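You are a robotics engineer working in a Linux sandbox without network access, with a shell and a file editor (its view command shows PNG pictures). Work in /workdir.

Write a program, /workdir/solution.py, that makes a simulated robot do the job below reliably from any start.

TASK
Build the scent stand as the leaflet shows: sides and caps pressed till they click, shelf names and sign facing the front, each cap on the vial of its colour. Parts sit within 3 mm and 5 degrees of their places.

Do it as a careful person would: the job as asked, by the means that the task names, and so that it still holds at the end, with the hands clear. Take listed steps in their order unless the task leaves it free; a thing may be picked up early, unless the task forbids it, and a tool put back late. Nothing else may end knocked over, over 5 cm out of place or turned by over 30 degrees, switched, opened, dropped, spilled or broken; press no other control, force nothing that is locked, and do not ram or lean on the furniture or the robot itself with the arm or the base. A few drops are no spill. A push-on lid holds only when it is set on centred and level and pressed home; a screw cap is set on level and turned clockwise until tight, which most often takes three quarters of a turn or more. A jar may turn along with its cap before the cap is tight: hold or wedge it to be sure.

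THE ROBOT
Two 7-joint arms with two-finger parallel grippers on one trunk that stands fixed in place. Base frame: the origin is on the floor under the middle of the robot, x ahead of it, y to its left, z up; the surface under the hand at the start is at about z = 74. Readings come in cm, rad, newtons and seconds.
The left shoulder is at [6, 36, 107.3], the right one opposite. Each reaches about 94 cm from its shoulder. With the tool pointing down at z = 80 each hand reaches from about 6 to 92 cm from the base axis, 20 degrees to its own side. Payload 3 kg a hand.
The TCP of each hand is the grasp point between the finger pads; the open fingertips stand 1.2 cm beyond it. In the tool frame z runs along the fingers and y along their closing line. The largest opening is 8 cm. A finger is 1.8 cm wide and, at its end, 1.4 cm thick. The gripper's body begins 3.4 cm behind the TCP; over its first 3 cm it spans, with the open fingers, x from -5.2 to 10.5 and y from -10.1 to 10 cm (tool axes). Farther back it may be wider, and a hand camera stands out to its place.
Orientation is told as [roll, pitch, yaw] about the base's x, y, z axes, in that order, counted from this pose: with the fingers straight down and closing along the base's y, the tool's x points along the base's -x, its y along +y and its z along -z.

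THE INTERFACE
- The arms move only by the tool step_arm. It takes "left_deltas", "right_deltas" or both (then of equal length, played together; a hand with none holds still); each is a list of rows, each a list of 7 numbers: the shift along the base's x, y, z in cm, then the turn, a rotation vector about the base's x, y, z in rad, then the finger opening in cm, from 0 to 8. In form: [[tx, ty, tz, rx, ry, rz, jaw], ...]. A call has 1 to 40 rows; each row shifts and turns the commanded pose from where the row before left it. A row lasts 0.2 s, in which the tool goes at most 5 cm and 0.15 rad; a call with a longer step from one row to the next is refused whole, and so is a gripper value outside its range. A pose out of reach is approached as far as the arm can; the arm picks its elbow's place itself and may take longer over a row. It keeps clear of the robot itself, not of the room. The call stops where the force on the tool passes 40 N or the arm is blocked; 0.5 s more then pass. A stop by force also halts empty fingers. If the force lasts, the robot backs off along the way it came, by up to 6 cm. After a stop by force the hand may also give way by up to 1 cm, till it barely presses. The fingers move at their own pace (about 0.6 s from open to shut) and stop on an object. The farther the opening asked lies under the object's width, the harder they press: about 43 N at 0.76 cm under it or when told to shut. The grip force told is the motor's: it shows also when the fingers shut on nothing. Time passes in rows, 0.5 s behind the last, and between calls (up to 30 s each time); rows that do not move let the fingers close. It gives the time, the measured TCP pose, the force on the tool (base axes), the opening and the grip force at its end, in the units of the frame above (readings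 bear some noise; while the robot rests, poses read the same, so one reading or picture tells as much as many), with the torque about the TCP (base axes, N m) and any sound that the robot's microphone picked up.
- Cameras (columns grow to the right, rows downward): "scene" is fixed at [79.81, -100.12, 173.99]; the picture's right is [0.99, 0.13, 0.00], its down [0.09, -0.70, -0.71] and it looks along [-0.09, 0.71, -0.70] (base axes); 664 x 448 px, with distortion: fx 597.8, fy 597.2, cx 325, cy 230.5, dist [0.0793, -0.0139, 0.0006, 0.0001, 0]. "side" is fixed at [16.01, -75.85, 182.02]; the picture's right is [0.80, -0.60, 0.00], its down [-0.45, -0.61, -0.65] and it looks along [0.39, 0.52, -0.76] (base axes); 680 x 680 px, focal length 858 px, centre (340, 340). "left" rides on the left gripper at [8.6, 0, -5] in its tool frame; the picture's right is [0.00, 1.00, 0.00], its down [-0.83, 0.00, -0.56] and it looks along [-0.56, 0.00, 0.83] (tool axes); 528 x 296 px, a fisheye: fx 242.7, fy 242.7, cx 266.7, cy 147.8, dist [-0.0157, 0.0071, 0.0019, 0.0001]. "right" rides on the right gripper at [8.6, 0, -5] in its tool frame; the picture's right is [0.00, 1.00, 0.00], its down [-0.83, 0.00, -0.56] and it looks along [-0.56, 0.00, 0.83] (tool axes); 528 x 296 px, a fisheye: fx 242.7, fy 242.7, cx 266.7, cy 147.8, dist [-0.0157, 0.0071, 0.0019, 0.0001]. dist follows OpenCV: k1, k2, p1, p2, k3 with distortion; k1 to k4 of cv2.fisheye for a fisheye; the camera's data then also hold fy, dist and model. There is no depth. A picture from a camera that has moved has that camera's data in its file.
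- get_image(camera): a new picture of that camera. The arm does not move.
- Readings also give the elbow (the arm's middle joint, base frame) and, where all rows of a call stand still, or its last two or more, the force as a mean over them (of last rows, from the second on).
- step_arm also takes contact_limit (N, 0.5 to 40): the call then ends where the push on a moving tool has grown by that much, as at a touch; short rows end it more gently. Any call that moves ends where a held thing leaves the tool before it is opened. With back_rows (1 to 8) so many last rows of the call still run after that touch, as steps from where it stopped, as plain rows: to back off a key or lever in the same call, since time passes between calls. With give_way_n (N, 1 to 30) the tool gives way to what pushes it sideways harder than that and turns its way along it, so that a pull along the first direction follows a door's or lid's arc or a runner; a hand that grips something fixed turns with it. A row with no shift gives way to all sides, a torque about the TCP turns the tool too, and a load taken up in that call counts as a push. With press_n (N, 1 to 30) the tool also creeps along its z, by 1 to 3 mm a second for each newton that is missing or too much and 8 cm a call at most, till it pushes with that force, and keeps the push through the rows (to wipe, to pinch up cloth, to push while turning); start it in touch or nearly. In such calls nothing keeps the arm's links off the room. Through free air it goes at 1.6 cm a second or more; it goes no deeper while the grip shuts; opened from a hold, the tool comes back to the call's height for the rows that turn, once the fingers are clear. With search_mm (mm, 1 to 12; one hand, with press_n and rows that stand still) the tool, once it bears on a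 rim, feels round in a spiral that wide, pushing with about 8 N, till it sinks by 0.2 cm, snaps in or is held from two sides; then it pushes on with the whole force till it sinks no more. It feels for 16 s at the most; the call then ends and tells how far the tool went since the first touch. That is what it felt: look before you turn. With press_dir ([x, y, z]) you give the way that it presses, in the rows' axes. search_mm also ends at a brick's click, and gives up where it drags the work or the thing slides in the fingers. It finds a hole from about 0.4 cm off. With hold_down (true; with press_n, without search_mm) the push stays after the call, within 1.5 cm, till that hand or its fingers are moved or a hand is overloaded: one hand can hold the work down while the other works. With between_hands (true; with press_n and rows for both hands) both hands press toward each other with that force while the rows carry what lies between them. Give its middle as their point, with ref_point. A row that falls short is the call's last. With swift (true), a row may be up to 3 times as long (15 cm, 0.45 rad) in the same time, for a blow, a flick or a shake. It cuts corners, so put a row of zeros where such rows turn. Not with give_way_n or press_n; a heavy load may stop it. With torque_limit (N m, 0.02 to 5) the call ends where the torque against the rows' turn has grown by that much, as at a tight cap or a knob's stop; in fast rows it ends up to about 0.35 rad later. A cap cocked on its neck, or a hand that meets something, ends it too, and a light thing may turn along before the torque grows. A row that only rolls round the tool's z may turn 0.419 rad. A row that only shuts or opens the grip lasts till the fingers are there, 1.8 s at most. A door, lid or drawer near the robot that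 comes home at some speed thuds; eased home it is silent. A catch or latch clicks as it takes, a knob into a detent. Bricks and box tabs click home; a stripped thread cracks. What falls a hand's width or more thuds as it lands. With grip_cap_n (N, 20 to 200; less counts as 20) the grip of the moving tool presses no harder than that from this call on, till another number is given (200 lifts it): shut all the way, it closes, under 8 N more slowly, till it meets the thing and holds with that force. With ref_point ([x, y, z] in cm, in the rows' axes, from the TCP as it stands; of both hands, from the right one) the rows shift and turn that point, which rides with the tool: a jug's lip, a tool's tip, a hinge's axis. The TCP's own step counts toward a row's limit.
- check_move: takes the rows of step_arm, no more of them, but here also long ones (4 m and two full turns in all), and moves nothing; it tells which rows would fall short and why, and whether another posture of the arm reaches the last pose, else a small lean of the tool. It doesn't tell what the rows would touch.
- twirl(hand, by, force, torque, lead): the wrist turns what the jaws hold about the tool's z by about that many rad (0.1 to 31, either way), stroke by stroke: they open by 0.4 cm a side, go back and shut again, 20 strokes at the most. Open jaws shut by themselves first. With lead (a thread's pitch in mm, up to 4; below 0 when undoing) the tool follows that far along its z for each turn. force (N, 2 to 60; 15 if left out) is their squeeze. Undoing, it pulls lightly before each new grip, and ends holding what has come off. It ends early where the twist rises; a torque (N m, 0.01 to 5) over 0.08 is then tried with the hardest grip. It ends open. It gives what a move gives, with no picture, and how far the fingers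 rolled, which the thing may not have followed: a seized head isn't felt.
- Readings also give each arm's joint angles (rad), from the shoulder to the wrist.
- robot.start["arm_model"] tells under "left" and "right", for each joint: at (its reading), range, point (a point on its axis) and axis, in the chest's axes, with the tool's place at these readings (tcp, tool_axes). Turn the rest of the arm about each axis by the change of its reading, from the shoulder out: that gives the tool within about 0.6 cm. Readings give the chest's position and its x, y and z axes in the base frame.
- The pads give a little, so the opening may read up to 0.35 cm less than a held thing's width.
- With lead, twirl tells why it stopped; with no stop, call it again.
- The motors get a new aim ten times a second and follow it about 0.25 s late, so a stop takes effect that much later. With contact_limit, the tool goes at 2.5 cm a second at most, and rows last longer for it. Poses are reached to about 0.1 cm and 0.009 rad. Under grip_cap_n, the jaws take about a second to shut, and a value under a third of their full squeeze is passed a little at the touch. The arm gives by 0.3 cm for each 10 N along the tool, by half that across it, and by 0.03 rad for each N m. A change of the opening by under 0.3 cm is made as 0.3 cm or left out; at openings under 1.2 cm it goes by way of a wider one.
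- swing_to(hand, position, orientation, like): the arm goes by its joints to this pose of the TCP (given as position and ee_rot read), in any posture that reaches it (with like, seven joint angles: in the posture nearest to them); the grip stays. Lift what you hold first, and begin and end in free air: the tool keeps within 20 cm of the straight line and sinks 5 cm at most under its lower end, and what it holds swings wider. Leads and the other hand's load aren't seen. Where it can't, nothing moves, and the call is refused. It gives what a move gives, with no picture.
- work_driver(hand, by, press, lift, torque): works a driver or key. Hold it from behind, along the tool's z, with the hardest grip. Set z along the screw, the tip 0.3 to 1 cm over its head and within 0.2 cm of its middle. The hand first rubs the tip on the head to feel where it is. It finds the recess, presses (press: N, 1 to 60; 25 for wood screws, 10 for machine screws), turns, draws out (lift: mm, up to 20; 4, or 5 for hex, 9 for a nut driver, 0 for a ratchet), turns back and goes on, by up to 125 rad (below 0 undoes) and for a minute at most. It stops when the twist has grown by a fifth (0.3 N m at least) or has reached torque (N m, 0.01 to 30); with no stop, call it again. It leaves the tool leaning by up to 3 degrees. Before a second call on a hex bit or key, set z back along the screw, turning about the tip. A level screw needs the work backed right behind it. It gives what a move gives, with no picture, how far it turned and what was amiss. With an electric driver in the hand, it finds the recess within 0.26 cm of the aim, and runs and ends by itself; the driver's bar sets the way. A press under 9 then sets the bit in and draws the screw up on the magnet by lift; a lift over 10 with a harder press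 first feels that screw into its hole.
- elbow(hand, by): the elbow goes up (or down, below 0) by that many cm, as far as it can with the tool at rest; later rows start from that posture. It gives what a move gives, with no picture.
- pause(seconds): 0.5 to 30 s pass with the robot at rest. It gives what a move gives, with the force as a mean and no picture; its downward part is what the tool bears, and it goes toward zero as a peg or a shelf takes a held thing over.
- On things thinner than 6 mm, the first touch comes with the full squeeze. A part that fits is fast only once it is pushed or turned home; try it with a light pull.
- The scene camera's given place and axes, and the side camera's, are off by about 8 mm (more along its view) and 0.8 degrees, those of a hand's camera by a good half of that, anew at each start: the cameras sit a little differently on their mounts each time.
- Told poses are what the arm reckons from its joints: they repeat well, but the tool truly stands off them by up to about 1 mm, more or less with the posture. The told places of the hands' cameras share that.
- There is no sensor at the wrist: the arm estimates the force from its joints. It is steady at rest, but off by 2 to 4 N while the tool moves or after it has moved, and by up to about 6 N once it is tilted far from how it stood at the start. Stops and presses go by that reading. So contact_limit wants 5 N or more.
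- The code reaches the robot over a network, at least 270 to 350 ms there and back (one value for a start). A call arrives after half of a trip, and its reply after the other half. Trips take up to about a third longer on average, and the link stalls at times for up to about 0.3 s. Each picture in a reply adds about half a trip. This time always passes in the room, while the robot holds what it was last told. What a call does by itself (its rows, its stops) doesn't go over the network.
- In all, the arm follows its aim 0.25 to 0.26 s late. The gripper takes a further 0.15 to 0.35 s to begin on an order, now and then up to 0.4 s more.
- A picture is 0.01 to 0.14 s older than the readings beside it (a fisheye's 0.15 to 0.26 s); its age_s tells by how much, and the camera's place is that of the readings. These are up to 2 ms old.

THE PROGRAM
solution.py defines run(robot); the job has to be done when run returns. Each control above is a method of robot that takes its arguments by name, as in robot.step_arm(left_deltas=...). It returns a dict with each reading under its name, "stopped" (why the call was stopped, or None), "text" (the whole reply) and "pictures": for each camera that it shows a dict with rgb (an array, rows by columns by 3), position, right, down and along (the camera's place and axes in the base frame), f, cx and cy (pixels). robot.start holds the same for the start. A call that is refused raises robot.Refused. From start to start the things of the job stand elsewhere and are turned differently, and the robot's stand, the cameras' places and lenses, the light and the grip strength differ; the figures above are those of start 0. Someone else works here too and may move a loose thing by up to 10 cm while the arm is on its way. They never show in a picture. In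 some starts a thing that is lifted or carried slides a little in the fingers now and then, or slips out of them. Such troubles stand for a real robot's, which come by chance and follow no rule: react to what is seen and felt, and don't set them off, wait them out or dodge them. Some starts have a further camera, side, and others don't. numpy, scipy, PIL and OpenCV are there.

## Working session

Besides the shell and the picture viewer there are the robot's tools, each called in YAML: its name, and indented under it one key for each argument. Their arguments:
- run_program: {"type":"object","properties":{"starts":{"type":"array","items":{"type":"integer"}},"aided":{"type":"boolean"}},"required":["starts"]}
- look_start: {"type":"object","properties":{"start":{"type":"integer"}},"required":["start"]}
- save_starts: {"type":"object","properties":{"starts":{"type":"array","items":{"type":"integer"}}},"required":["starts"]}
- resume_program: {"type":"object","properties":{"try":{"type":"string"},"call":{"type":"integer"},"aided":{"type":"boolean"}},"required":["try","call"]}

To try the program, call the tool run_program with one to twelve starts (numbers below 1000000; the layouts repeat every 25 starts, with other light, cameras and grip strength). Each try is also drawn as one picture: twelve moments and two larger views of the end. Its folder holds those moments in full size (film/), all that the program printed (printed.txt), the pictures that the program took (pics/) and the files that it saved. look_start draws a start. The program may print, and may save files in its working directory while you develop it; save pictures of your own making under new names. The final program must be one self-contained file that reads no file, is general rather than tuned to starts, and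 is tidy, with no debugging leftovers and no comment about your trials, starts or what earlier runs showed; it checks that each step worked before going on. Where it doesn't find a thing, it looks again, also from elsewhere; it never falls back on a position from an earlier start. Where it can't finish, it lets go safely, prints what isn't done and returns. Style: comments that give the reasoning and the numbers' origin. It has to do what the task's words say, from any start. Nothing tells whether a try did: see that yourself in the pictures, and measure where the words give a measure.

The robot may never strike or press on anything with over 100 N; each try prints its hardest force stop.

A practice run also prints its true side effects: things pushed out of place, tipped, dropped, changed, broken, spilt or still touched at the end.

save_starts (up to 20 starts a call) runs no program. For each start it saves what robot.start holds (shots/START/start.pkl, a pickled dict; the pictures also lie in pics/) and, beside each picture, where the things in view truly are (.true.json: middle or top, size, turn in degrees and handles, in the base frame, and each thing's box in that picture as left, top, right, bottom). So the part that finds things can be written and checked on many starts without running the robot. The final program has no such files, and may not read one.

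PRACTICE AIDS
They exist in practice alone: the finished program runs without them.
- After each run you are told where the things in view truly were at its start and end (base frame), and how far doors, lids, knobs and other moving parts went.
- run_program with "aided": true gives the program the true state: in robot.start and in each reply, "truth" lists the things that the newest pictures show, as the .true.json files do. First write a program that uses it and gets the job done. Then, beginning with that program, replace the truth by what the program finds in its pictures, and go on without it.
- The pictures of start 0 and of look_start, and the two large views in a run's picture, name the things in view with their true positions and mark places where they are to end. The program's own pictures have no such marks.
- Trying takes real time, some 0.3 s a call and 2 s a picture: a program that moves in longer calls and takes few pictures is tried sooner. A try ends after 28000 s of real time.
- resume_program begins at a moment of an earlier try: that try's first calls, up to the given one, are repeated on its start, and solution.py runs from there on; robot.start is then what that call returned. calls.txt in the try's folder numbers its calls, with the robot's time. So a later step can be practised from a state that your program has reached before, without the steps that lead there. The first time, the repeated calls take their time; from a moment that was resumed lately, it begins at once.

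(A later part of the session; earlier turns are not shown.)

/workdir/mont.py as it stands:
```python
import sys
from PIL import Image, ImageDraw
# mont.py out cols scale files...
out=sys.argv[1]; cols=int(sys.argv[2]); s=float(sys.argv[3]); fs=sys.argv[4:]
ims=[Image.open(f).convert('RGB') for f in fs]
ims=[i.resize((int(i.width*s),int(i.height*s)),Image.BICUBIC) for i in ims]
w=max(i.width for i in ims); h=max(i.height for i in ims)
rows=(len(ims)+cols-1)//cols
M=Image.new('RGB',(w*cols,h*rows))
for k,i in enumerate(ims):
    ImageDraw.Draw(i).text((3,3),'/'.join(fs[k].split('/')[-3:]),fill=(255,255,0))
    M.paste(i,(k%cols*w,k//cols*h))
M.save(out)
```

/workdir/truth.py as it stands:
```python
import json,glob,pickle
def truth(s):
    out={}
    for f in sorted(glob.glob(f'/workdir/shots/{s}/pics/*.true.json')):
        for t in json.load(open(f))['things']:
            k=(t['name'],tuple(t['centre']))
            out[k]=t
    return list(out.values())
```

```bash
cd /workdir && cat src/60_planner.py
```

```text
# ---------------------------------------------------------------------------
# Planning: which hand takes a part how, and the way there
# ---------------------------------------------------------------------------

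class Relief:
    """The height of the highest thing over each spot.  What clears it can also come straight down."""

    STEP = 0.2
    TILE = lattice((-0.3, -0.3, 0), (0.3, 0.3, 0), 1)  # fills the space between skin samples

    def __init__(self, room, things):
        size = np.round((AREA[1] - AREA[0]) / self.STEP).astype(int) + 1
        heights = np.zeros(size, np.float32)
        solids = []
        for thing in things:
            if np.abs(thing.pose[2, :3]).max() > 0.99:
                solids += [apply(thing.pose, corners) for corners in thing.shape.hulls]
            else:  # it slopes
                solids += list(apply(thing.pose, thing.shape.skin)[:, None] + self.TILE)
        for solid in sorted(solids, key=lambda solid: solid[:, 2].max()):
            outline = np.round((solid[:, :2] - AREA[0]) / self.STEP).astype(np.int32)[:, ::-1]
            cv2.fillConvexPoly(heights, cv2.convexHull(outline), float(solid[:, 2].max()))
        clutter = cv2.resize(np.float32(room.clutter), tuple(size[::-1]), interpolation=cv2.INTER_NEAREST)
        self.grown = {0: np.maximum(heights, clutter * (clutter > TABLE))}

    def cells(self, points):
        cells = ((points[..., :2] - AREA[0]) / self.STEP + 0.5).astype(int)
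        cells = np.clip(cells, 0, np.array(self.grown[0].shape) - 1)
        return cells[..., 0], cells[..., 1]

    def shortfall(self, points, margin):
        """How far each set of points must rise to keep `margin` beside things and half of it above them."""
        if margin not in self.grown:
            width = 2 * int(np.ceil(margin / self.STEP - 0.3)) + 1
            disc = cv2.getStructuringElement(cv2.MORPH_ELLIPSE, (width, width))
            self.grown[margin] = cv2.dilate(self.grown[0], disc) + margin / 2
        return (self.grown[margin][self.cells(points)] - points[..., 2]).max(axis=-1)

    def room_for(self, points, margins):
        """For each set of points, the share of the margins that it keeps."""
        kept = np.ones(len(points), bool)
        share = np.zeros(len(points))
        for margin in margins:
            kept[kept] = self.shortfall(points[kept], margin) < 0
            share += kept / len(margins)
        return share

    def distance_to(self, height):
        """For each spot, how far it is from anything that reaches above a height."""
        return ndimage.distance_transform_edt(self.grown[0] <= height) * self.STEP


# For each arm and grip: the best tool pose; its score, which is the tightest of its margins, below 0 if there
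# is no such pose and 1 if all are ample; and its merit, which also tells ample ones apart.
Stances = namedtuple('Stances', 'tools scores merits')
# An arm takes a part with a grip at the tool pose `pick` and brings the tool to `place`, and so the part to
# `goal`.  If there is a `second` grip, the other hand takes it over there.
Plan = namedtuple('Plan', 'score arm grip pick place goal second', defaults=(None, None))


class Planner:
    FINGER_MARGINS = (0.15, 0.35, 0.55)       # the fingers' shape is known well,
    BODY_MARGINS = (0.2, 0.4, 0.6, 1.0, 1.6)  # the body's and the forearm's less so
    TRAVEL_MARGIN = 3.0
    TRAVEL_FLOOR = TABLE + VIAL_HEIGHT + 1  # clears a vial that someone has moved into the way
    STEEPEST = 56  # degrees from the vertical; beyond it the gripper's body meets the table
    STAGE = np.array([[30, -40], [70, 40]])  # where parts may be set down: both hands reach most of it
    MEETING = np.array([50, 0, 115])         # where parts change hands: a gripper's width above the finished stand

    def __init__(self, arms, room, shunned):
        self.arms, self.room, self.shunned = arms, room, shunned

    def mishaps(self, tools):
        """For each tool pose, how often something went wrong within 3 cm and 30 degrees of it, at any height."""
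        gaps = [tools - shunned for shunned in self.shunned]
        return sum((np.linalg.norm(gap[..., :2, 3], axis=-1) < 3)
                   & (np.linalg.norm(gap[..., :3, :3], axis=(-2, -1)) < 0.7) for gap in gaps)

    def gripper_room(self, tools, opening, around, with_thing):
        """The share of its margins that the gripper keeps; only the fingers may come near the thing itself."""
        fingers, body = carried(tools, finger_points(opening)), carried(tools, BODY_POINTS)
        off_table = (fingers[..., 2].min(axis=1) > TABLE + 0.17) & (body[..., 2].min(axis=1) > TABLE + 0.3)
        return off_table * np.minimum(around.room_for(fingers, self.FINGER_MARGINS),
                                      with_thing.room_for(body, self.BODY_MARGINS))

    def forearm_room(self, tools, arm, relief):
        forearm = arm.forearm_points(tools, arm.SWAY)
        return relief.room_for(forearm, self.BODY_MARGINS) * (forearm[..., 2].min(axis=1) > TABLE + 1)

    def stances(self, thing, others, grips):
        """How well each arm can hold a thing with each of the grips, where it stands among the others."""
        spins = np.array([pose(axes=about('z', spin)) for spin in (range(0, 360, 15) if thing.round else [0])])
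        tools = thing.pose @ spins @ np.array([grip.tool for grip in grips])[:, None]
        tilt = tilt_of(-tools[..., :3, 2])
        # The fingers close level, as far as the part lets them: a round one always does, to within half a spin.
        worth = (tilt < self.STEEPEST) & (np.abs(tools[..., 2, 1]) < (0.13 if thing.round else 0.63))
        eases, rooms = np.full((2, len(self.arms), *worth.shape), -1.0)
        for ease, arm in zip(eases, self.arms):
            ease[worth] = np.minimum(arm.ease(tools[worth]), arm.ease(tools[worth] + pose(5 * UP, np.zeros((3, 3)))))
        worth &= eases.max(axis=0) > 0
        openings = np.array([grip.opening for grip in grips])[:, None]
        around, with_thing = Relief(self.room, others), Relief(self.room, others + [thing])
        for opening in np.unique(openings[worth.any(axis=1)]):
            these = worth & (openings == opening)
            rooms[:, these] = in_batches(self.gripper_room, tools[these], 200, opening, around, with_thing)
        for room, ease, arm in zip(rooms, eases, self.arms):
            these = (room > 0) & (ease > 0)
            room[these] = np.minimum(room[these], in_batches(self.forearm_room, tools[these], 200, arm, with_thing))
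        scores = np.minimum(np.minimum(eases, 1), rooms)
        merits = scores + 0.1 * np.minimum(eases, 2) + 0.1 * rooms - 0.3 * (tilt / 60) ** 2
        merits -= 0.6 * self.mishaps(tools)  # what is in the way there may be unknown, so another stance is tried first
        merits[scores <= 0] = -np.inf
        best = (*np.indices(merits.shape[:2]), merits.argmax(axis=2))
        return Stances(tools[best[1:]], scores[best], merits[best])

    def join(self, grips, picks, places, goal):
        """The best plan in which one arm keeps one grip from pick to place, or None."""
        scores = np.minimum(picks.scores, places.scores)
        if scores.max(initial=0) <= 0:
            return None
        merits = scores + picks.merits + places.merits - [2 * grip.flaw for grip in grips]
        best = np.unravel_index(merits.argmax(), merits.shape)
        return Plan(scores[best], self.arms[best[0]], grips[best[1]], picks.tools[best], places.tools[best], goal)

    def homeward(self, thing, others):
        """A function that gives the best plan from any pose of a thing to its home; only firm grips will do."""
        grips = [grip for grip in grips_for(thing.at(thing.home)) if grip.flaw < 0.8]
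        places = self.stances(thing.at(thing.home), others, grips)
        if places.scores.max() <= 0:
            return lambda start: None
        grips, places = self.feasible(grips, places)
        return lambda start: self.join(grips, self.stances(thing.at(start), others, grips), places, thing.home)

    @staticmethod
    def feasible(grips, stances):
        kept = np.flatnonzero(stances.scores.max(axis=0) > 0)
        return [grips[k] for k in kept], Stances(*(values[:, kept] for values in stances))

    def picks(self, thing, others):
        """The grips with which a thing can be taken where it is, and their stances."""
        grips = grips_for(thing)
        return self.feasible(grips, self.stances(thing, others, grips))

    def holding(self, arm):
        """The same for a thing that an arm holds already.  The fingertips may touch down just before it does."""
        scores = np.array([[1 if other is arm else -np.inf] for other in self.arms])
        grip = arm.grip._replace(tool=backed(inverse(arm.hold), 0.3))
        return [grip], Stances(np.array([[arm.aim]] * 2), scores, scores)

    def staging(self, thing, others, grips, picks, then, axes=None):
        """The best plan to set a thing down on a free spot; or None.

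        It stands upright and can go home from there, among the things that will be there `then`.
        If it is to rest as in `axes` instead, it need only be possible to take it again.
        """
        def retaking(spot):
            stances = self.stances(thing.at(spot), then, grips)
            return self.join(grips, stances, stances, spot)

        rest = resting(thing.shape, np.eye(3) if axes is None else axes)
        if not any(tilt_of(-rest[:3, :3] @ grip.tool[:3, 2]) < self.STEEPEST or thing.round for grip in grips):
            return None
        relief = Relief(self.room, others + then + [thing])
        yaws = [0] if thing.round and rest[2, 2] > 0.9 else range(0, 360, 45)
        spots = np.array([pose(spot, about('z', yaw)) @ rest
                          for spot in plane(self.STAGE, 0, 2.5).reshape(-1, 3) for yaw in yaws])
        feet = carried(spots, thing.shape.skin[::7])
        free, open_air = (relief.distance_to(height)[relief.cells(feet)].min(axis=1) for height in (TABLE, TABLE + 5))
        inland = self.room.from_edge(feet).min(axis=1)
        fits = (free > 2) & (inland > 4)
        # Roomy spots first; then those from which it can't topple off the table, before the robot and near its home.
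        cost = (np.linalg.norm(spots[:, :2, 3] - (thing.home[:2, 3] + (40, 0)) / 2, axis=1) / 4 - np.minimum(free, 5)
                - np.minimum(open_air, 12) / 2 - np.minimum(inland, 2 * thing.shape.high[2]) / 2)
        onward = self.homeward(thing, then) if axes is None else retaking
        best = None
        for count, spot in enumerate(spots[fits][np.argsort(cost[fits])][:200:3]):
            legs = [self.join(grips, picks, self.stances(thing.at(spot), others, grips), spot)]
            legs += [onward(spot)] if legs[0] else []
            if all(legs) and (best is None or min(leg.score for leg in legs) > best.score):
                best = legs[0]._replace(score=min(leg.score for leg in legs))
            if best and best.score > 0.75 - 0.02 * count:  # the longer the search, the less is asked
                break
        return best

    def dragging(self, thing, others):
        """A plan that slides a thing, by up to 9 cm, to where it can be taken best; or None."""
        def access(place):
            return self.picks(thing.at(place), others)[1].merits.max(initial=0)

        drags, relief, options = drags_for(thing), Relief(self.room, others), []
        picks = self.stances(thing, others, drags)
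        points, margin = apply(thing.pose, thing.shape.skin), 0.4
        if relief.shortfall(points, margin) > 0:  # it touches something already
            points, margin = core_of(thing), 0
        for heading in range(0, 360, 30):
            shifts = spaced(0.5, 9, 0.5)[:, None] * about('z', heading)[:, 0]
            way = points + shifts[:, None]
            free = (relief.shortfall(way, margin) < 0) & (self.room.from_edge(way).min(axis=1) > 2)
            for shift in shifts[np.minimum.accumulate(free)][::-6]:
                goal = shifted(thing.pose, shift)
                plan = self.join(drags, picks, self.stances(thing.at(goal), others, drags), goal)
                if plan:  # a tight stance and a long way count against it
                    options.append((access(goal) + min(plan.score - 0.5, 0) - 0.01 * np.linalg.norm(shift), plan))
        merit, plan = best_of(options)
        return plan if merit > access(thing.pose) else None

    def over_open_table(self, arm, things):
        """A tool pose, pointing down, over the spot within an arm's reach that is farthest from everything."""
        relief, spots = Relief(self.room, things), plane(self.STAGE, TABLE + 10, 2.5).reshape(-1, 3)
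        tools = np.array([pose(spot, FINGERS_DOWN) for spot in spots])
        usable = (arm.ease(tools) > 0.5) * (self.room.from_edge(spots) > 10)
        return tools[np.argmax(usable * relief.distance_to(TABLE)[relief.cells(spots)])]

    def hand_over(self, thing, grips, picks):
        """The best plan to pass a thing to the other hand so that this can stand it upright; or None."""
        if not grips:
            return None
        upright = resting(thing.shape, np.eye(3))
        seconds = [grip._replace(tool=pose(axes=about('z', spin)) @ grip.tool) for grip in plain_grips(thing.shape)
                   if tilt_of(-grip.tool[:3, 2]) < 41 and abs(grip.tool[2, 1]) < 0.1
                   and apply(upright @ grip.tool, finger_points(grip.opening))[:, 2].min() > TABLE + 0.2
                   and apply(upright @ grip.tool, BODY_POINTS)[:, 2].min() > TABLE + 1
                   for spin in (range(0, 360, 15) if thing.round else [0])]
        firsts = np.argwhere(picks.scores > 0)
        tools = inverse(thing.pose) @ picks.tools[tuple(firsts.T)]
        facing = -tools[:, :3, 2] @ np.array([grip.tool[:3, 2] for grip in seconds]).T
        merits = ((picks.merits[tuple(firsts.T)] - [grips[k].flaw for k in firsts[:, 1]])[:, None]
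                  - [grip.flaw + (tilt_of(-grip.tool[:3, 2]) / 60) ** 2 for grip in seconds] + np.minimum(facing, 0.6))
        pairs = np.argwhere(facing > 0.15)  # hands less than 100 degrees apart bring the forearms too near
        # Neighbouring pairs fail alike, so chance spreads the trials, the better pairs tending to come first.
        order = np.argsort(-merits[tuple(pairs.T)] - np.random.default_rng(0).gumbel(0, 0.12, len(pairs)))
        for first, second in pairs[order[:1500]]:
            (arm, index), grip = firsts[first], seconds[second]
            hands = (tools[first], grips[index]), (grip.tool, grip)
            if all(self.apart(*one, other[1], [backed(other[0], by) for by in (0, 2, 5, 10)])
                   for one, other in (hands, hands[::-1])):
                goal = self.meeting(thing, self.arms[::1 - 2 * arm], hands)
                if goal is not None:
                    return Plan(picks.scores[arm, index], self.arms[arm], grips[index], picks.tools[arm, index],
                                goal @ tools[first], goal, grip)
        return None

    @staticmethod
    def apart(tool, grip, other_grip, other_tools):
        """Whether an open gripper, at each of `other_tools`, keeps clear of one that is shut with `grip` at `tool`."""
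        frames = inverse(tool) @ np.array(other_tools)
        # Both arms are good to 0.1 cm; the bodies' shapes are known less well than the fingers'.
        for points, margin in ((finger_points(other_grip.opening), 0.3), (BODY_POINTS, 1.0)):
            points = carried(frames, points)
            if any(box_distance(points, *box).min() < max(margin, least)
                   for boxes, least in ((finger_boxes(grip.width), 0), (BODY_BOXES, 0.7)) for box in boxes):
                return False
        return True

    def meeting(self, thing, arms, hands):
        """The pose in which two arms best hold a thing between them, each coming from its own side; or None."""
        goals = np.tile(np.eye(4), (1500, 1, 1))
        goals[:, :3, :3] = Rotation.random(len(goals), 0).as_matrix()
        goals[:, :3, 3] = self.MEETING - goals[:, :3, :3] @ thing.shape.middle
        merits = np.min([np.minimum(arm.ease(goals @ tool), -3 * arm.sign * (goals @ tool)[:, 1, 2] - 1)
                         for arm, (tool, _) in zip(arms, hands)], axis=0)
        for goal in goals[np.argsort(-merits)[:min(6, np.sum(merits > 0.4))]]:
            ways = [arm.way_out(goal @ tool) for arm, (tool, _) in zip(arms, hands)]
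            if all(arm.ease(way).min() > 0.3 and self.apart(goal @ other[0], other[1], own[1], way)
                   for arm, way, own, other in zip(arms, ways, hands, hands[::-1])):
                return goal
        return None

    @staticmethod
    def bulk(arm, tools, load=np.zeros((0, 3)), opening=8.0):
        """Points of gripper, load and forearm, for each of an array of tool poses on the way."""
        return np.hstack([carried(tools, np.vstack([BODY_POINTS, finger_points(opening), load])),
                          arm.forearm_points(tools, arm.STRAY)])

    def route(self, arm, goal, things, load):
        """Waypoints that take the tool over everything to `goal`, or to as near above it as is clear.

        Where a leaning tool would straighten the wrist on the way, it is carried pointing down.
        """
        relief, at, routes = Relief(self.room, things), arm.way(arm.aim, goal)[0], []
        for fractions in ((), (0.5,), (0.2, 0.8)):
            stops = [pose(tool[:3, 3], turn(swing_between(tool[:3, 2], -UP)) @ tool[:3, :3])
                     for tool in map(at, fractions)]
            waypoints, ease = [arm.aim], 0
            for stop in stops + [goal]:
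                corners, tools = self.leg(arm, waypoints[-1], stop, relief, load)
                waypoints, ease = waypoints + corners, min(ease, arm.ease(tools).min())
            if ease > -0.1:
                return waypoints
            routes.append((ease - 0.1 * len(stops), waypoints))
        return max(routes, key=lambda route: route[0])[1]

    def leg(self, arm, start, end, relief, load):
        """The corners of a taut string over all that is in the way, and the poses along it."""
        tools = np.array(list(map(arm.way(start, end)[0], np.linspace(0, 1, 41))))
        points = self.bulk(arm, tools, load, arm.jaw)
        rise = np.maximum(relief.shortfall(points, self.TRAVEL_MARGIN), self.TRAVEL_FLOOR - points[..., 2].min(axis=1))
        heights = tools[:, 2, 3] + np.maximum(rise, 0)
        corners = [0]
        while corners[-1] < len(tools) - 1:
            rest = heights[corners[-1] + 1:] - heights[corners[-1]]
            slopes = rest / np.arange(1, len(rest) + 1)
            corners.append(corners[-1] + 1 + np.flatnonzero(slopes > slopes.max() - 0.03)[-1])
        tools[:, 2, 3] = np.interp(range(len(tools)), corners, heights[corners])
        return list(tools[corners]), tools

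    def viewpoint(self, points, things, arms, distances, normal, unlike):
        """The arm and tool pose that see some points best: near, unhidden, and face on to `normal`; or None.

        The view is kept apart from the earlier views in `unlike`.
        """
        middle, relief = points.mean(axis=0), Relief(self.room, things)
        best = 0, None
        for arm in arms:
            tools = np.array([arm.looking(middle - distance * tool_axes(heading, lean) @ arm.sight, heading, lean)
                              for heading in range(0, 360, 20) for lean in (-25, -10, 5, 20) for distance in distances])
            tools = tools[(arm.ease(tools) > 0.5) & (self.mishaps(tools) < 2)]
            bulk = self.bulk(arm, tools)
            clear = (relief.shortfall(bulk, self.TRAVEL_MARGIN) < 0) & (bulk[..., 2].min(axis=1) > self.TRAVEL_FLOOR)
            for tool in tools[clear]:
                eye = apply(tool, arm.told_mount[:3, 3])
                merit = (1 if normal is None else unit(eye - middle) @ normal) / np.linalg.norm(eye - middle)
                for view in unlike:
                    merit *= min(1, np.linalg.norm(turn_between(view.tool, tool)) / 1.8 + 0.05)
                if merit > best[0]:
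                    merit *= 0.05 + 0.95 * unhidden(eye, points, things).mean() ** 2
                    best = max(best, (merit, (arm, tool)), key=lambda option: option[0])
        return best[1]
```

```bash
cd /workdir && python mont.py v/m.png 2 1.5 runs/035_start203/fit174.jpg runs/035_start203/fit205.jpg runs/034_start203/fit160.jpg runs/034_start204/fit130.jpg && python -m exp.t_face 035_start203 "brown shelf" 120 122 124 126 128
```

```text
Traceback (most recent call last):
  File "/workdir/exp/t_face.py", line 4, in <module>
    v=V[n]; v.arm.mount=inverse(v.arm.told_mount)@v.L['mount']; kit,things=kit_at(v); t=kit[name]
      ~^^^
KeyError: 120
```

View /workdir/v/m.png

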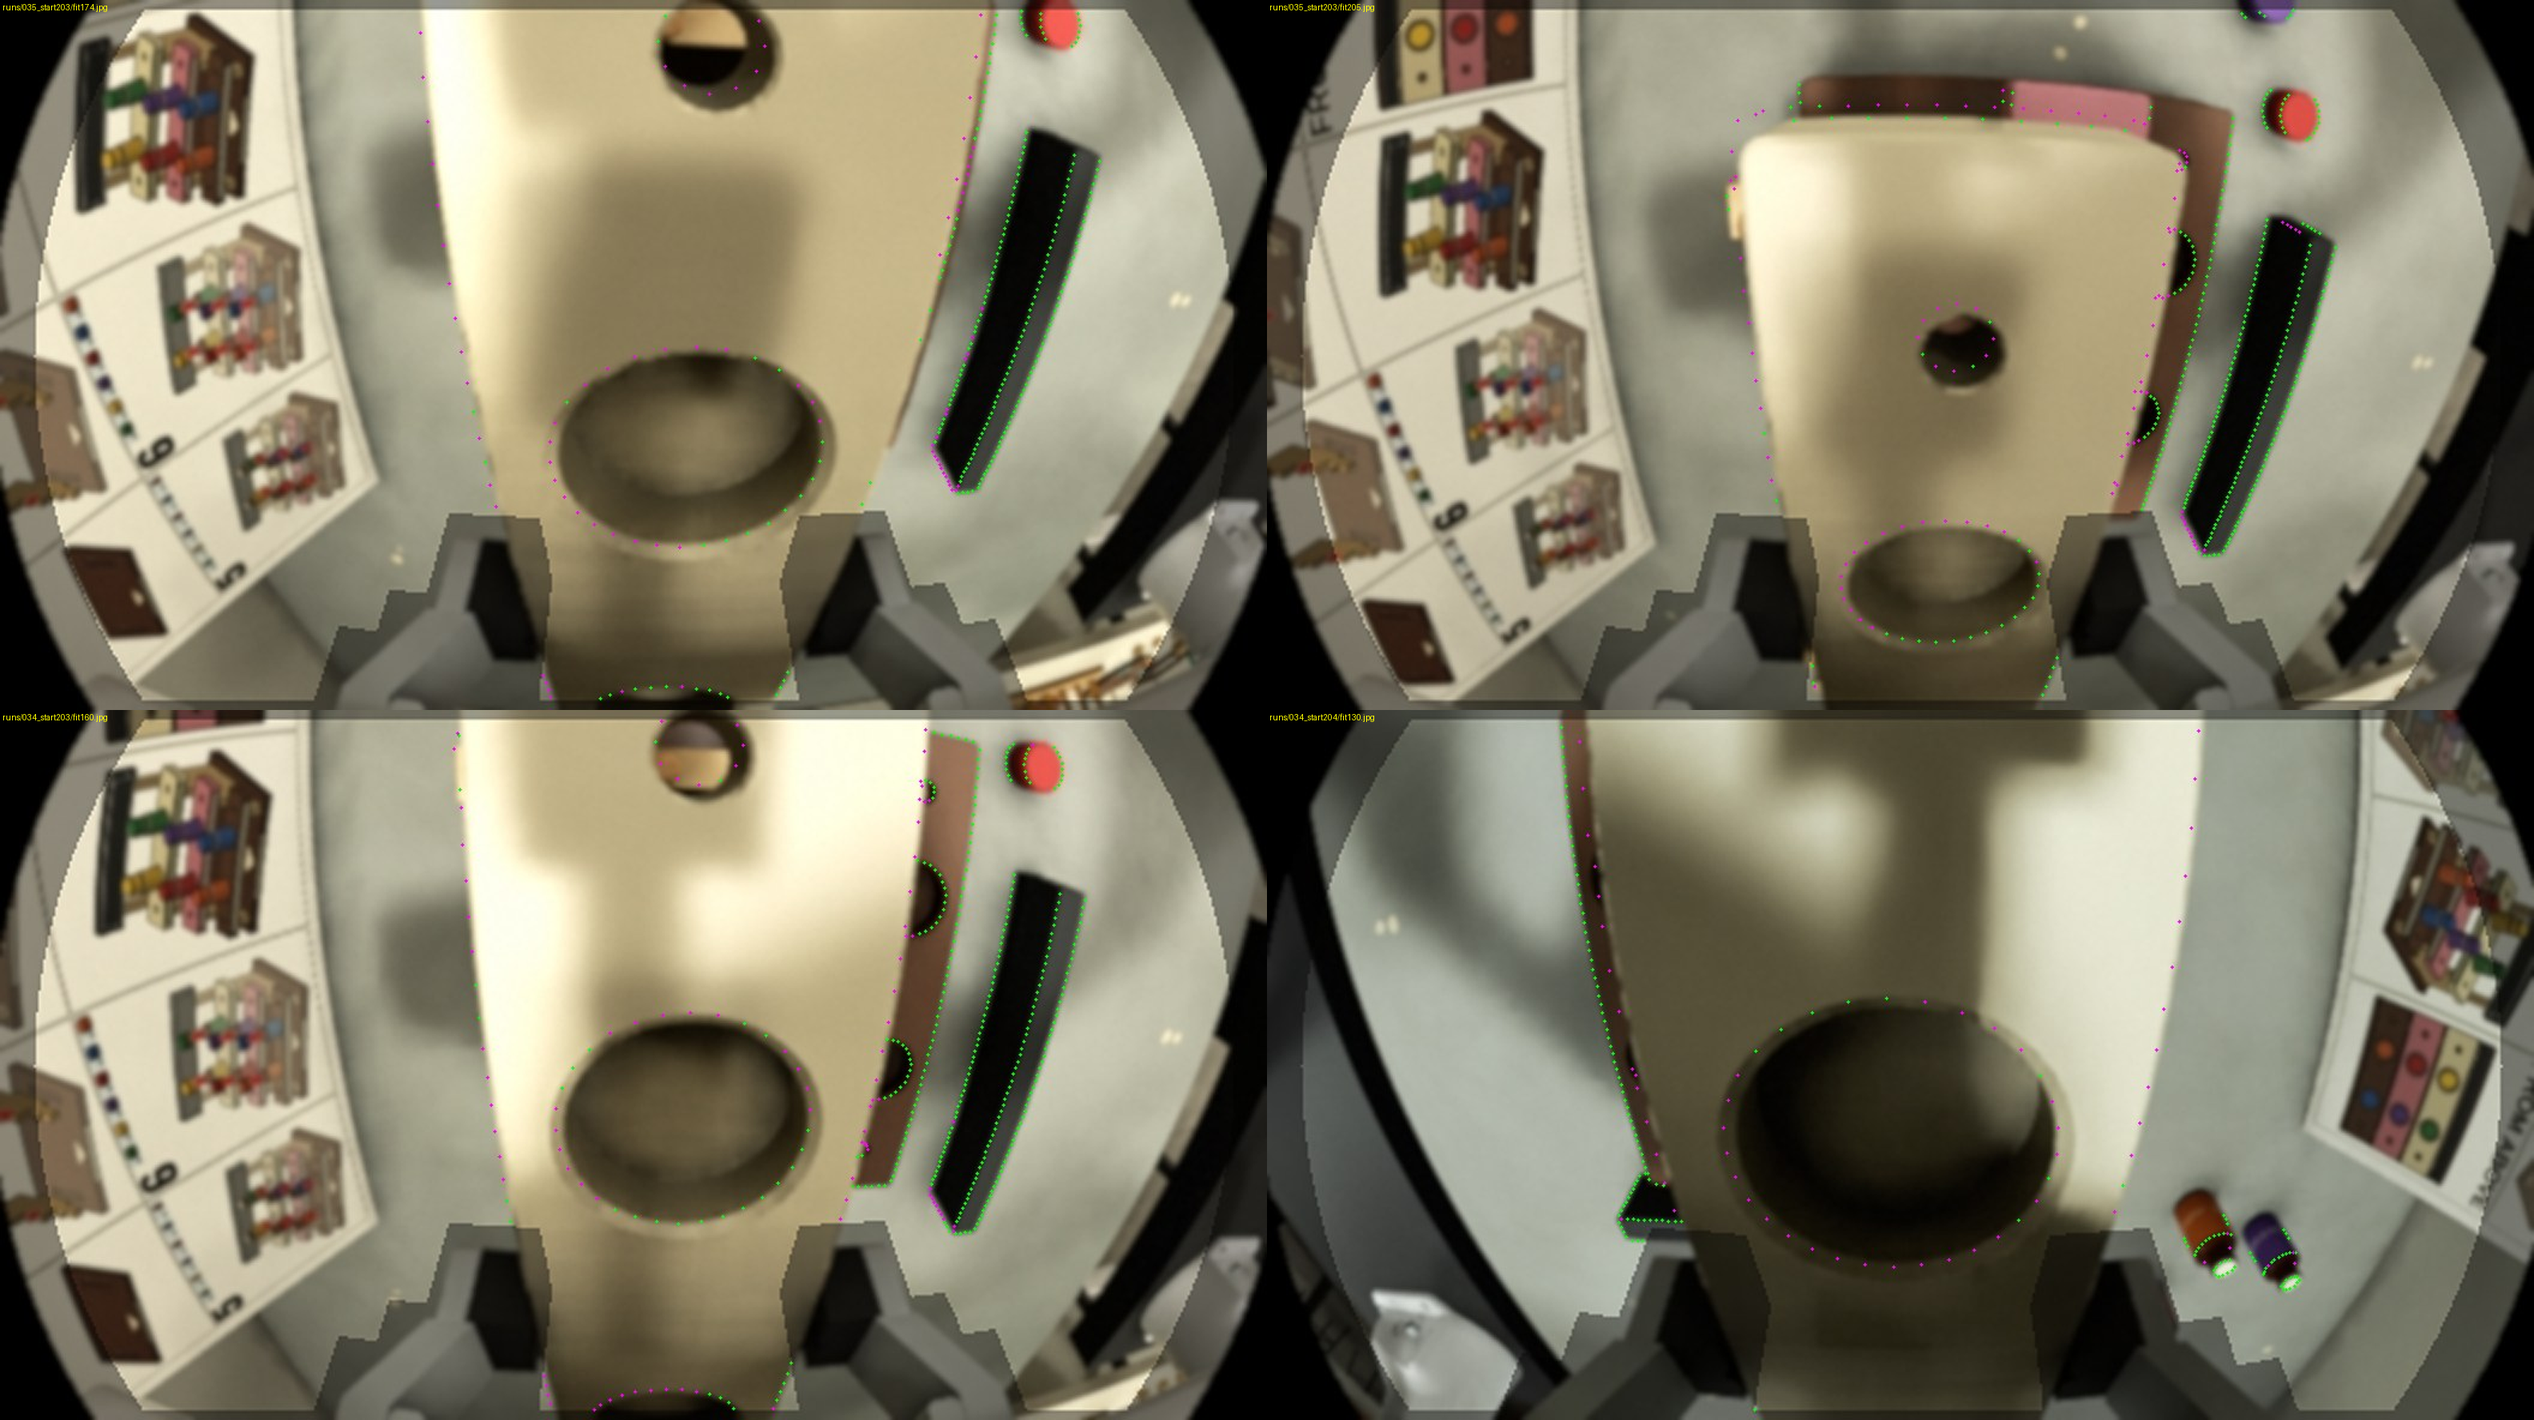

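```bash
cd /workdir && cat exp/trace.py | head -150; cat exp/lib.py
```

```text
# ======================= development tracing (not part of the final program) =======================
import pickle, time, traceback, re, os
_log=open('log.txt','w',buffering=1); _S={'job':None,'n':0,'calls':0,'troubles':[]}
_FAULTS=eval(open('/workdir/faults.txt').read()) if os.path.exists('/workdir/faults.txt') else {}
def _say(*a):
    t=_S["job"].link.readings.get("t",0) if _S["job"] else 0
    print('%6.1f c%d'%(t,_S['calls']),*a,file=_log)
def _f(x,n=2): return '['+' '.join('%.*f'%(n,v) for v in np.ravel(x))+']'
def _hl(T): return 'h%.0f l%.0f'%(heading_of(np.cross(T[:3,1],UP)),np.degrees(np.arcsin(np.clip(-T[2,0],-1,1))))
_call=Link.call
def _tcall(self,control,**a):
    _S['calls']+=1; side='left' if 'left_deltas' in a or a.get('hand')=='left' else 'right'
    try: r=_call(self,control,**a)
    except Trouble as e: _say('    REFUSED',control,str(e)[:200]); raise
    opts={k:v for k,v in a.items() if 'deltas' not in k and k not in('press_dir','position','orientation','like')}; heard=re.findall(r'heard:[^\n]*',r['text']); rows=np.array(a.get(side+'_deltas',[[0]*7]))
    q=r[side+'_joint angles']; odd=abs(q[4])>1.9 or q[5]<-0.1 or 'short' in r['text']
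    _S.setdefault('joints',[]).append((_S['calls'],side,r[side+'_position'],r[side+'_ee_rot'],q,r[side+'_elbow']))
    if opts or r['stopped'] or heard or odd or not rows[:,:6].any():
        _say('    ',side[0],opts or '',_f(r[side+'_position']),'F',_f(r[side+'_contact_force'],1),'open',r[side+'_opening'],(r['stopped'] or '').replace('the force on the tool','F').split(';')[0][:110],*heard,*re.findall(r'went since[^\n]*',r['text']),*(['Q'+_f(q)]+re.findall(r'[^\n]*short[^\n]*',r['text']))*odd)
    return r
Link.call=_tcall
def _overlay(v,things,scale=2):
    im=cv2.resize(v.rgb*(0.6+0.4*v.usable[...,None]).astype(np.float32),None,fx=scale,fy=scale,interpolation=cv2.INTER_CUBIC)
    P,N,I=v.edge_samples(things)
    if len(P):
        off,w=v.edge_offsets(P,N,2.5)
        for u,o,ww in zip((v.project(P)+.5)*scale-.5,off,w): cv2.circle(im,(int(round(u[0])),int(round(u[1]))),1,(0,255,0) if abs(o)<1 and ww>.1 else (255,0,255),-1)
    return np.ascontiguousarray(np.clip(im,0,255).astype(np.uint8)[:,:,::-1])
_look=Scene.look
def _tlook(self,arm):
    _S['calls']+=1; robot=self.link.robot
    class Spy:
        def get_image(s,**k): r=robot.get_image(**k); _S['truth']=r.get('truth'); return r
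    self.link.robot=Spy()
    try: v=_look(self,arm)
    finally: self.link.robot=robot
    v.number=_S['calls']
    _S.setdefault('looks',{})[v.number]=dict(side=arm.side,tool=v.tool,aim=arm.aim,opening=arm.reading('opening'),mount=arm.told_mount@arm.mount,poses={t.name:t.pose.copy() for t in self.things()},mounted=[t.name for t in self.stand],load=arm.load and arm.load.name,hold=arm.hold,truth=_S['truth'])
    return v
Scene.look=_tlook
_fit=fit
def fit(views,bodies,things,reaches,calibrate=False):
    _fit(views,bodies,things,reaches,calibrate)
    if not calibrate and views and not _S.get('quiet'):
        v=views[-1]; _say('   fit',v.number,*['%s%s %s %s s%.2f/%.2f n%d'%(b.things[0].name,'+'*(len(b.things)>1),_f(b.moved[:3]),_f(np.degrees(b.moved[3:]),1),b.support,b.weakest,b.samples) for b in bodies])
        cv2.imwrite('fit%03d.jpg'%v.number,_overlay(v,things),[1,88])
def _quietly(f,*a,**k):
    was=_S.get('quiet'); _S['quiet']=True
    try: return f(*a,**k)
    finally: _S['quiet']=was
def _traced_search(f):
    def g(thing,views,*a,**k):
        finds=_quietly(f,thing,views,*a,**k); q,P=best_of(finds)
        if not _S.get('quiet') and (q<.5 or _S['job'].planner): _say('  search',thing.name,'%.2f'%q,P is not None and _f(thing.at(P).middle,1)+' up'+_f(P[2,:3],1),'views',[v.number for v in views][-6:])
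        return finds
    return g
search=_traced_search(search); search_fallen=_traced_search(search_fallen)
_quality=quality
def quality(thing,*a):
    P=thing.pose; q=_quietly(_quality,thing,*a)
    if not _S.get('quiet'): _S.setdefault('checks',[]).append('%s %.2f/%.2f'%(thing.name,q,thing.gap_to(P)))
    return q
_hp=held_pose
def held_pose(thing,view,things):
    P0=thing.pose; P,s=_quietly(_hp,thing,view,things)
    M=inverse(view.tool)@P@inverse(P0)@view.tool
    _say('   held',view.number,thing.name,_f(M[:3,3]),_f(np.degrees(turn_between(np.eye(4),M)),1),'s%.2f'%s)
    cv2.imwrite('held%03d.jpg'%view.number,_overlay(view,[t for t in things if t is not thing]+[thing.at(P)]),[1,88])
    return P,s
_mc=mark_evidence
def mark_evidence(thing,*a):
    r=_mc(thing,*a); _S.setdefault('mc',{}).setdefault(thing.name,[]).append('%.1f'%r); return r
def _wrap(cls,name):
    f=getattr(cls,name)
    def g(self,*a,**k):
        d=[x.name if isinstance(x,Thing) else '%s %.2f %s > %s grip%s%s'%(x.arm.side,x.score,_hl(x.pick),_hl(x.place),_f(x.grip.tool[:3,3],1),_f(x.goal[:3,3],0)) if isinstance(x,Plan) else '' for x in a]
        _say(name,*d); mc=_S['mc']={}
        try: return f(self,*a,**k)
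        except Trouble as e:
            if not getattr(e,'said',0): e.said=1; _say('!!',name,e); _S['troubles'].append('c%d %s: %s'%(_S['calls'],name,str(e)[-50:]))
            raise
        finally:
            if _S.get('checks'): _say('  checks',', '.join(_S.pop('checks')))
            if mc and name in('survey','seek','accept'): _say('  marks',mc)
            if name=='survey': _say([_f(as_values(a.mount),3) for a in self.arms]); _say({t.name:_f(t.middle[:2],1)+'%.0f'%heading_of(t.pose[:3,0]) for t in self.things()})
    setattr(cls,name,g)
for _n in 'survey take set_down insert accept seek push_home hand_over review recover put_away clear_around drag leave'.split(): _wrap(Job,_n)
_fly=Scene.fly
def _tfly(self,arm,goal):
    if 'random' in _FAULTS and 'drops' not in _FAULTS:
        r=np.random.default_rng([int(_S['key']*100),_FAULTS.get('seed',0)]); _FAULTS['drops']={p.name:[(0,.3)]*int(r.random()<_FAULTS['random'].get(p.kind,0)) for p in self.parts}
    drops=_FAULTS.get('drops',{}); near_home=arm.load and np.linalg.norm((goal@arm.hold-arm.load.home)[:2,3])<1.5
    if arm.load and drops.get(arm.load.name) and (near_home or drops[arm.load.name][0][1]<.5):  # practice only: let the part fall, to try the recovery
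        rng=np.random.default_rng([int(_S['key']*100),_S['calls']]); f=rng.uniform(*drops[arm.load.name].pop(0))
        load=np.vstack([apply(shifted(arm.hold,sag*UP),arm.load.shape.skin) for sag in (0,1.5)]); way=self.planner.route(arm,goal,self.things(*self.loads),load)
        rows,poses=arm.rows_to(way,.35); k=min(len(poses),1+int(f*len(poses))); T=poses[k-1]
        self.move(arm,*poses[2:k-1:3],pose(T[:3,3]+rng.normal(size=3)*(.5,.5,0),turn(rng.normal(size=3)*.05)@T[:3,:3]),pace=.7); _say('  FAULT',arm.load.name,'%.2f'%f,_f(arm.load.middle,1))
        arm.set_jaw(min(8,arm.grip.width+1.2)); arm.go(shifted(arm.aim,5*UP),pace=.5); arm.load.pose=arm.load.pose; arm.set_jaw(0); arm.check_load()
    return _fly(self,arm,goal)
Scene.fly=_tfly
def _state(j): return dict(things=[(t.pose,t.mounted,t.pushes) for t in [j.board,j.rack]+j.parts],room=vars(j.room),arms=[(a.mount,a.aim,a.jaw,a.strained) for a in j.arms],start=_S['start'],calls=_S['calls'])
_advance=Job.advance
def _tadvance(self,*a):
    if self.undone[0].name==_FAULTS.get('stop'): raise SystemError('stop')
    if not any(self.loads): pickle.dump(_state(self),open('ck%03d.pkl'%_S['calls'],'wb'))
    return _advance(self,*a)
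Job.advance=_tadvance
_init=Job.__init__
class _Proxy:
    def __init__(s,robot,start): s._r=robot; s.start=start
    def __getattr__(s,k): return getattr(s._r,k)
def _tinit(self,robot):
    _S['job']=None; ck=None
    if 'arm_model' not in robot.start or robot.start['t']>0: ck=pickle.load(open(open('/workdir/resume.txt').read().strip(),'rb'))
    _S['start']=ck['start'] if ck else {**robot.start,'pictures':{k:{a:b for a,b in p.items() if a!='rgb'} for k,p in robot.start['pictures'].items()}}
    _S['key']=round(_S['start']['left_position'][0],1); _say('key',_S['key'])
    _init(self,_Proxy(robot,_S['start']) if ck else robot); _S['job']=self
    if ck:
        _S['calls']=ck['calls']; self.room=Room.__new__(Room); vars(self.room).update(ck['room']); self.planner=Planner(self.arms,self.room,self.shunned); self.prepare=lambda:None
        self.link.readings=robot.start if 'left_position' in robot.start else robot.pause(seconds=0.5)
        for t,st in zip([self.board,self.rack]+self.parts,ck['things']): t.pose,t.mounted,t.pushes=st
        for a,st in zip(self.arms,ck['arms']): a.mount,a.aim,a.jaw,a.strained=st
Job.__init__=_tinit
if os.path.exists('/workdir/script.py'): exec(open('/workdir/script.py').read())
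def _tb(name):
    f=getattr(Job,name)
    def g(self):
        try: return f(self)
        except Trouble: raise
        except Exception: _say(traceback.format_exc()); raise
    setattr(Job,name,g)
_tb('prepare'); _tb('build')
_run=run
def run(robot):
    t0=time.time()
    try: _run(robot)
    except Exception: _say(traceback.format_exc()); print(traceback.format_exc().strip().split('\n')[-1][-80:])
    finally:
        j=_S['job']; pickle.dump(dict(looks=_S.get('looks'),joints=_S.get('joints'),clutter=j.room and j.room.clutter,inland=j.room and j.room.inland),open('looks.pkl','wb'))
        _say('real %.0f s'%(time.time()-t0),'mounted',sum(p.mounted for p in j.parts),_S['troubles'])
"""scratch: loads the src files as one namespace"""
import glob, pickle, sys, time
sys.path.insert(0,'/workdir')
for _f in sorted(glob.glob(__import__('os').environ.get('SRC','/workdir/src')+'/*.py')): exec(compile(open(_f).read(),_f,'exec'))
from truth import truth
class FakeRobot:
    class Refused(Exception): pass
    def __init__(s,n): s.start=pickle.load(open(f'/workdir/shots/{n%25}/start.pkl','rb'))
def save(f,im): cv2.imwrite(f,np.ascontiguousarray(np.clip(im,0,255).astype(np.uint8)[:,:,::-1]))
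def fake_arms(s):
    link=Link(FakeRobot(s)); return {k:Arm(link,k) for k in('left','right')}
def load_survey(s,run='005'):
    arms=fake_arms(s); raw=pickle.load(open(glob.glob(f'/workdir/runs/{run}_start{s}/views.pkl')[0],'rb'))
    return arms,[View(arms[side],p,T,o) for side,p,T,o in raw]
def kit_dict():
    b,parts=make_kit(); return {t.name:t for t in [b,Thing('rack',rack_shape())]+parts}
def true_kit(s):
    kit=kit_dict(); n=0; sides=[]
    for t in truth(s):
        name={'stand board':'board','name board':'sign'}.get(t['name'],t['name']); z=74
        if name=='stepped side': name=('left side','right side')[n]; n+=1; z=75.6; sides.append(t)
        if name in kit: kit[name].pose=pose((*t['centre'][:2],z),about('z',t['yaw']))
    if len(sides)==2: kit['rack'].pose=pose((*np.mean([t['centre'][:2] for t in sides],0),74),about('z',sides[0]['yaw']))
    return kit
def overlay(v,things,scale=2):
    im=cv2.resize(v.rgb*(0.6+0.4*v.usable[...,None]).astype(np.float32),None,fx=scale,fy=scale,interpolation=cv2.INTER_CUBIC)
    P,N,I=v.edge_samples(things)
    if len(P):
        off,w=v.edge_offsets(P,N,2.5)
        for u,o,ww in zip((v.project(P)+.5)*scale-.5,off,w): cv2.circle(im,(int(round(u[0])),int(round(u[1]))),int(scale>1.7),(0,255,0) if abs(o)<1 and ww>.1 else (255,0,255),-1)
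    return im
```

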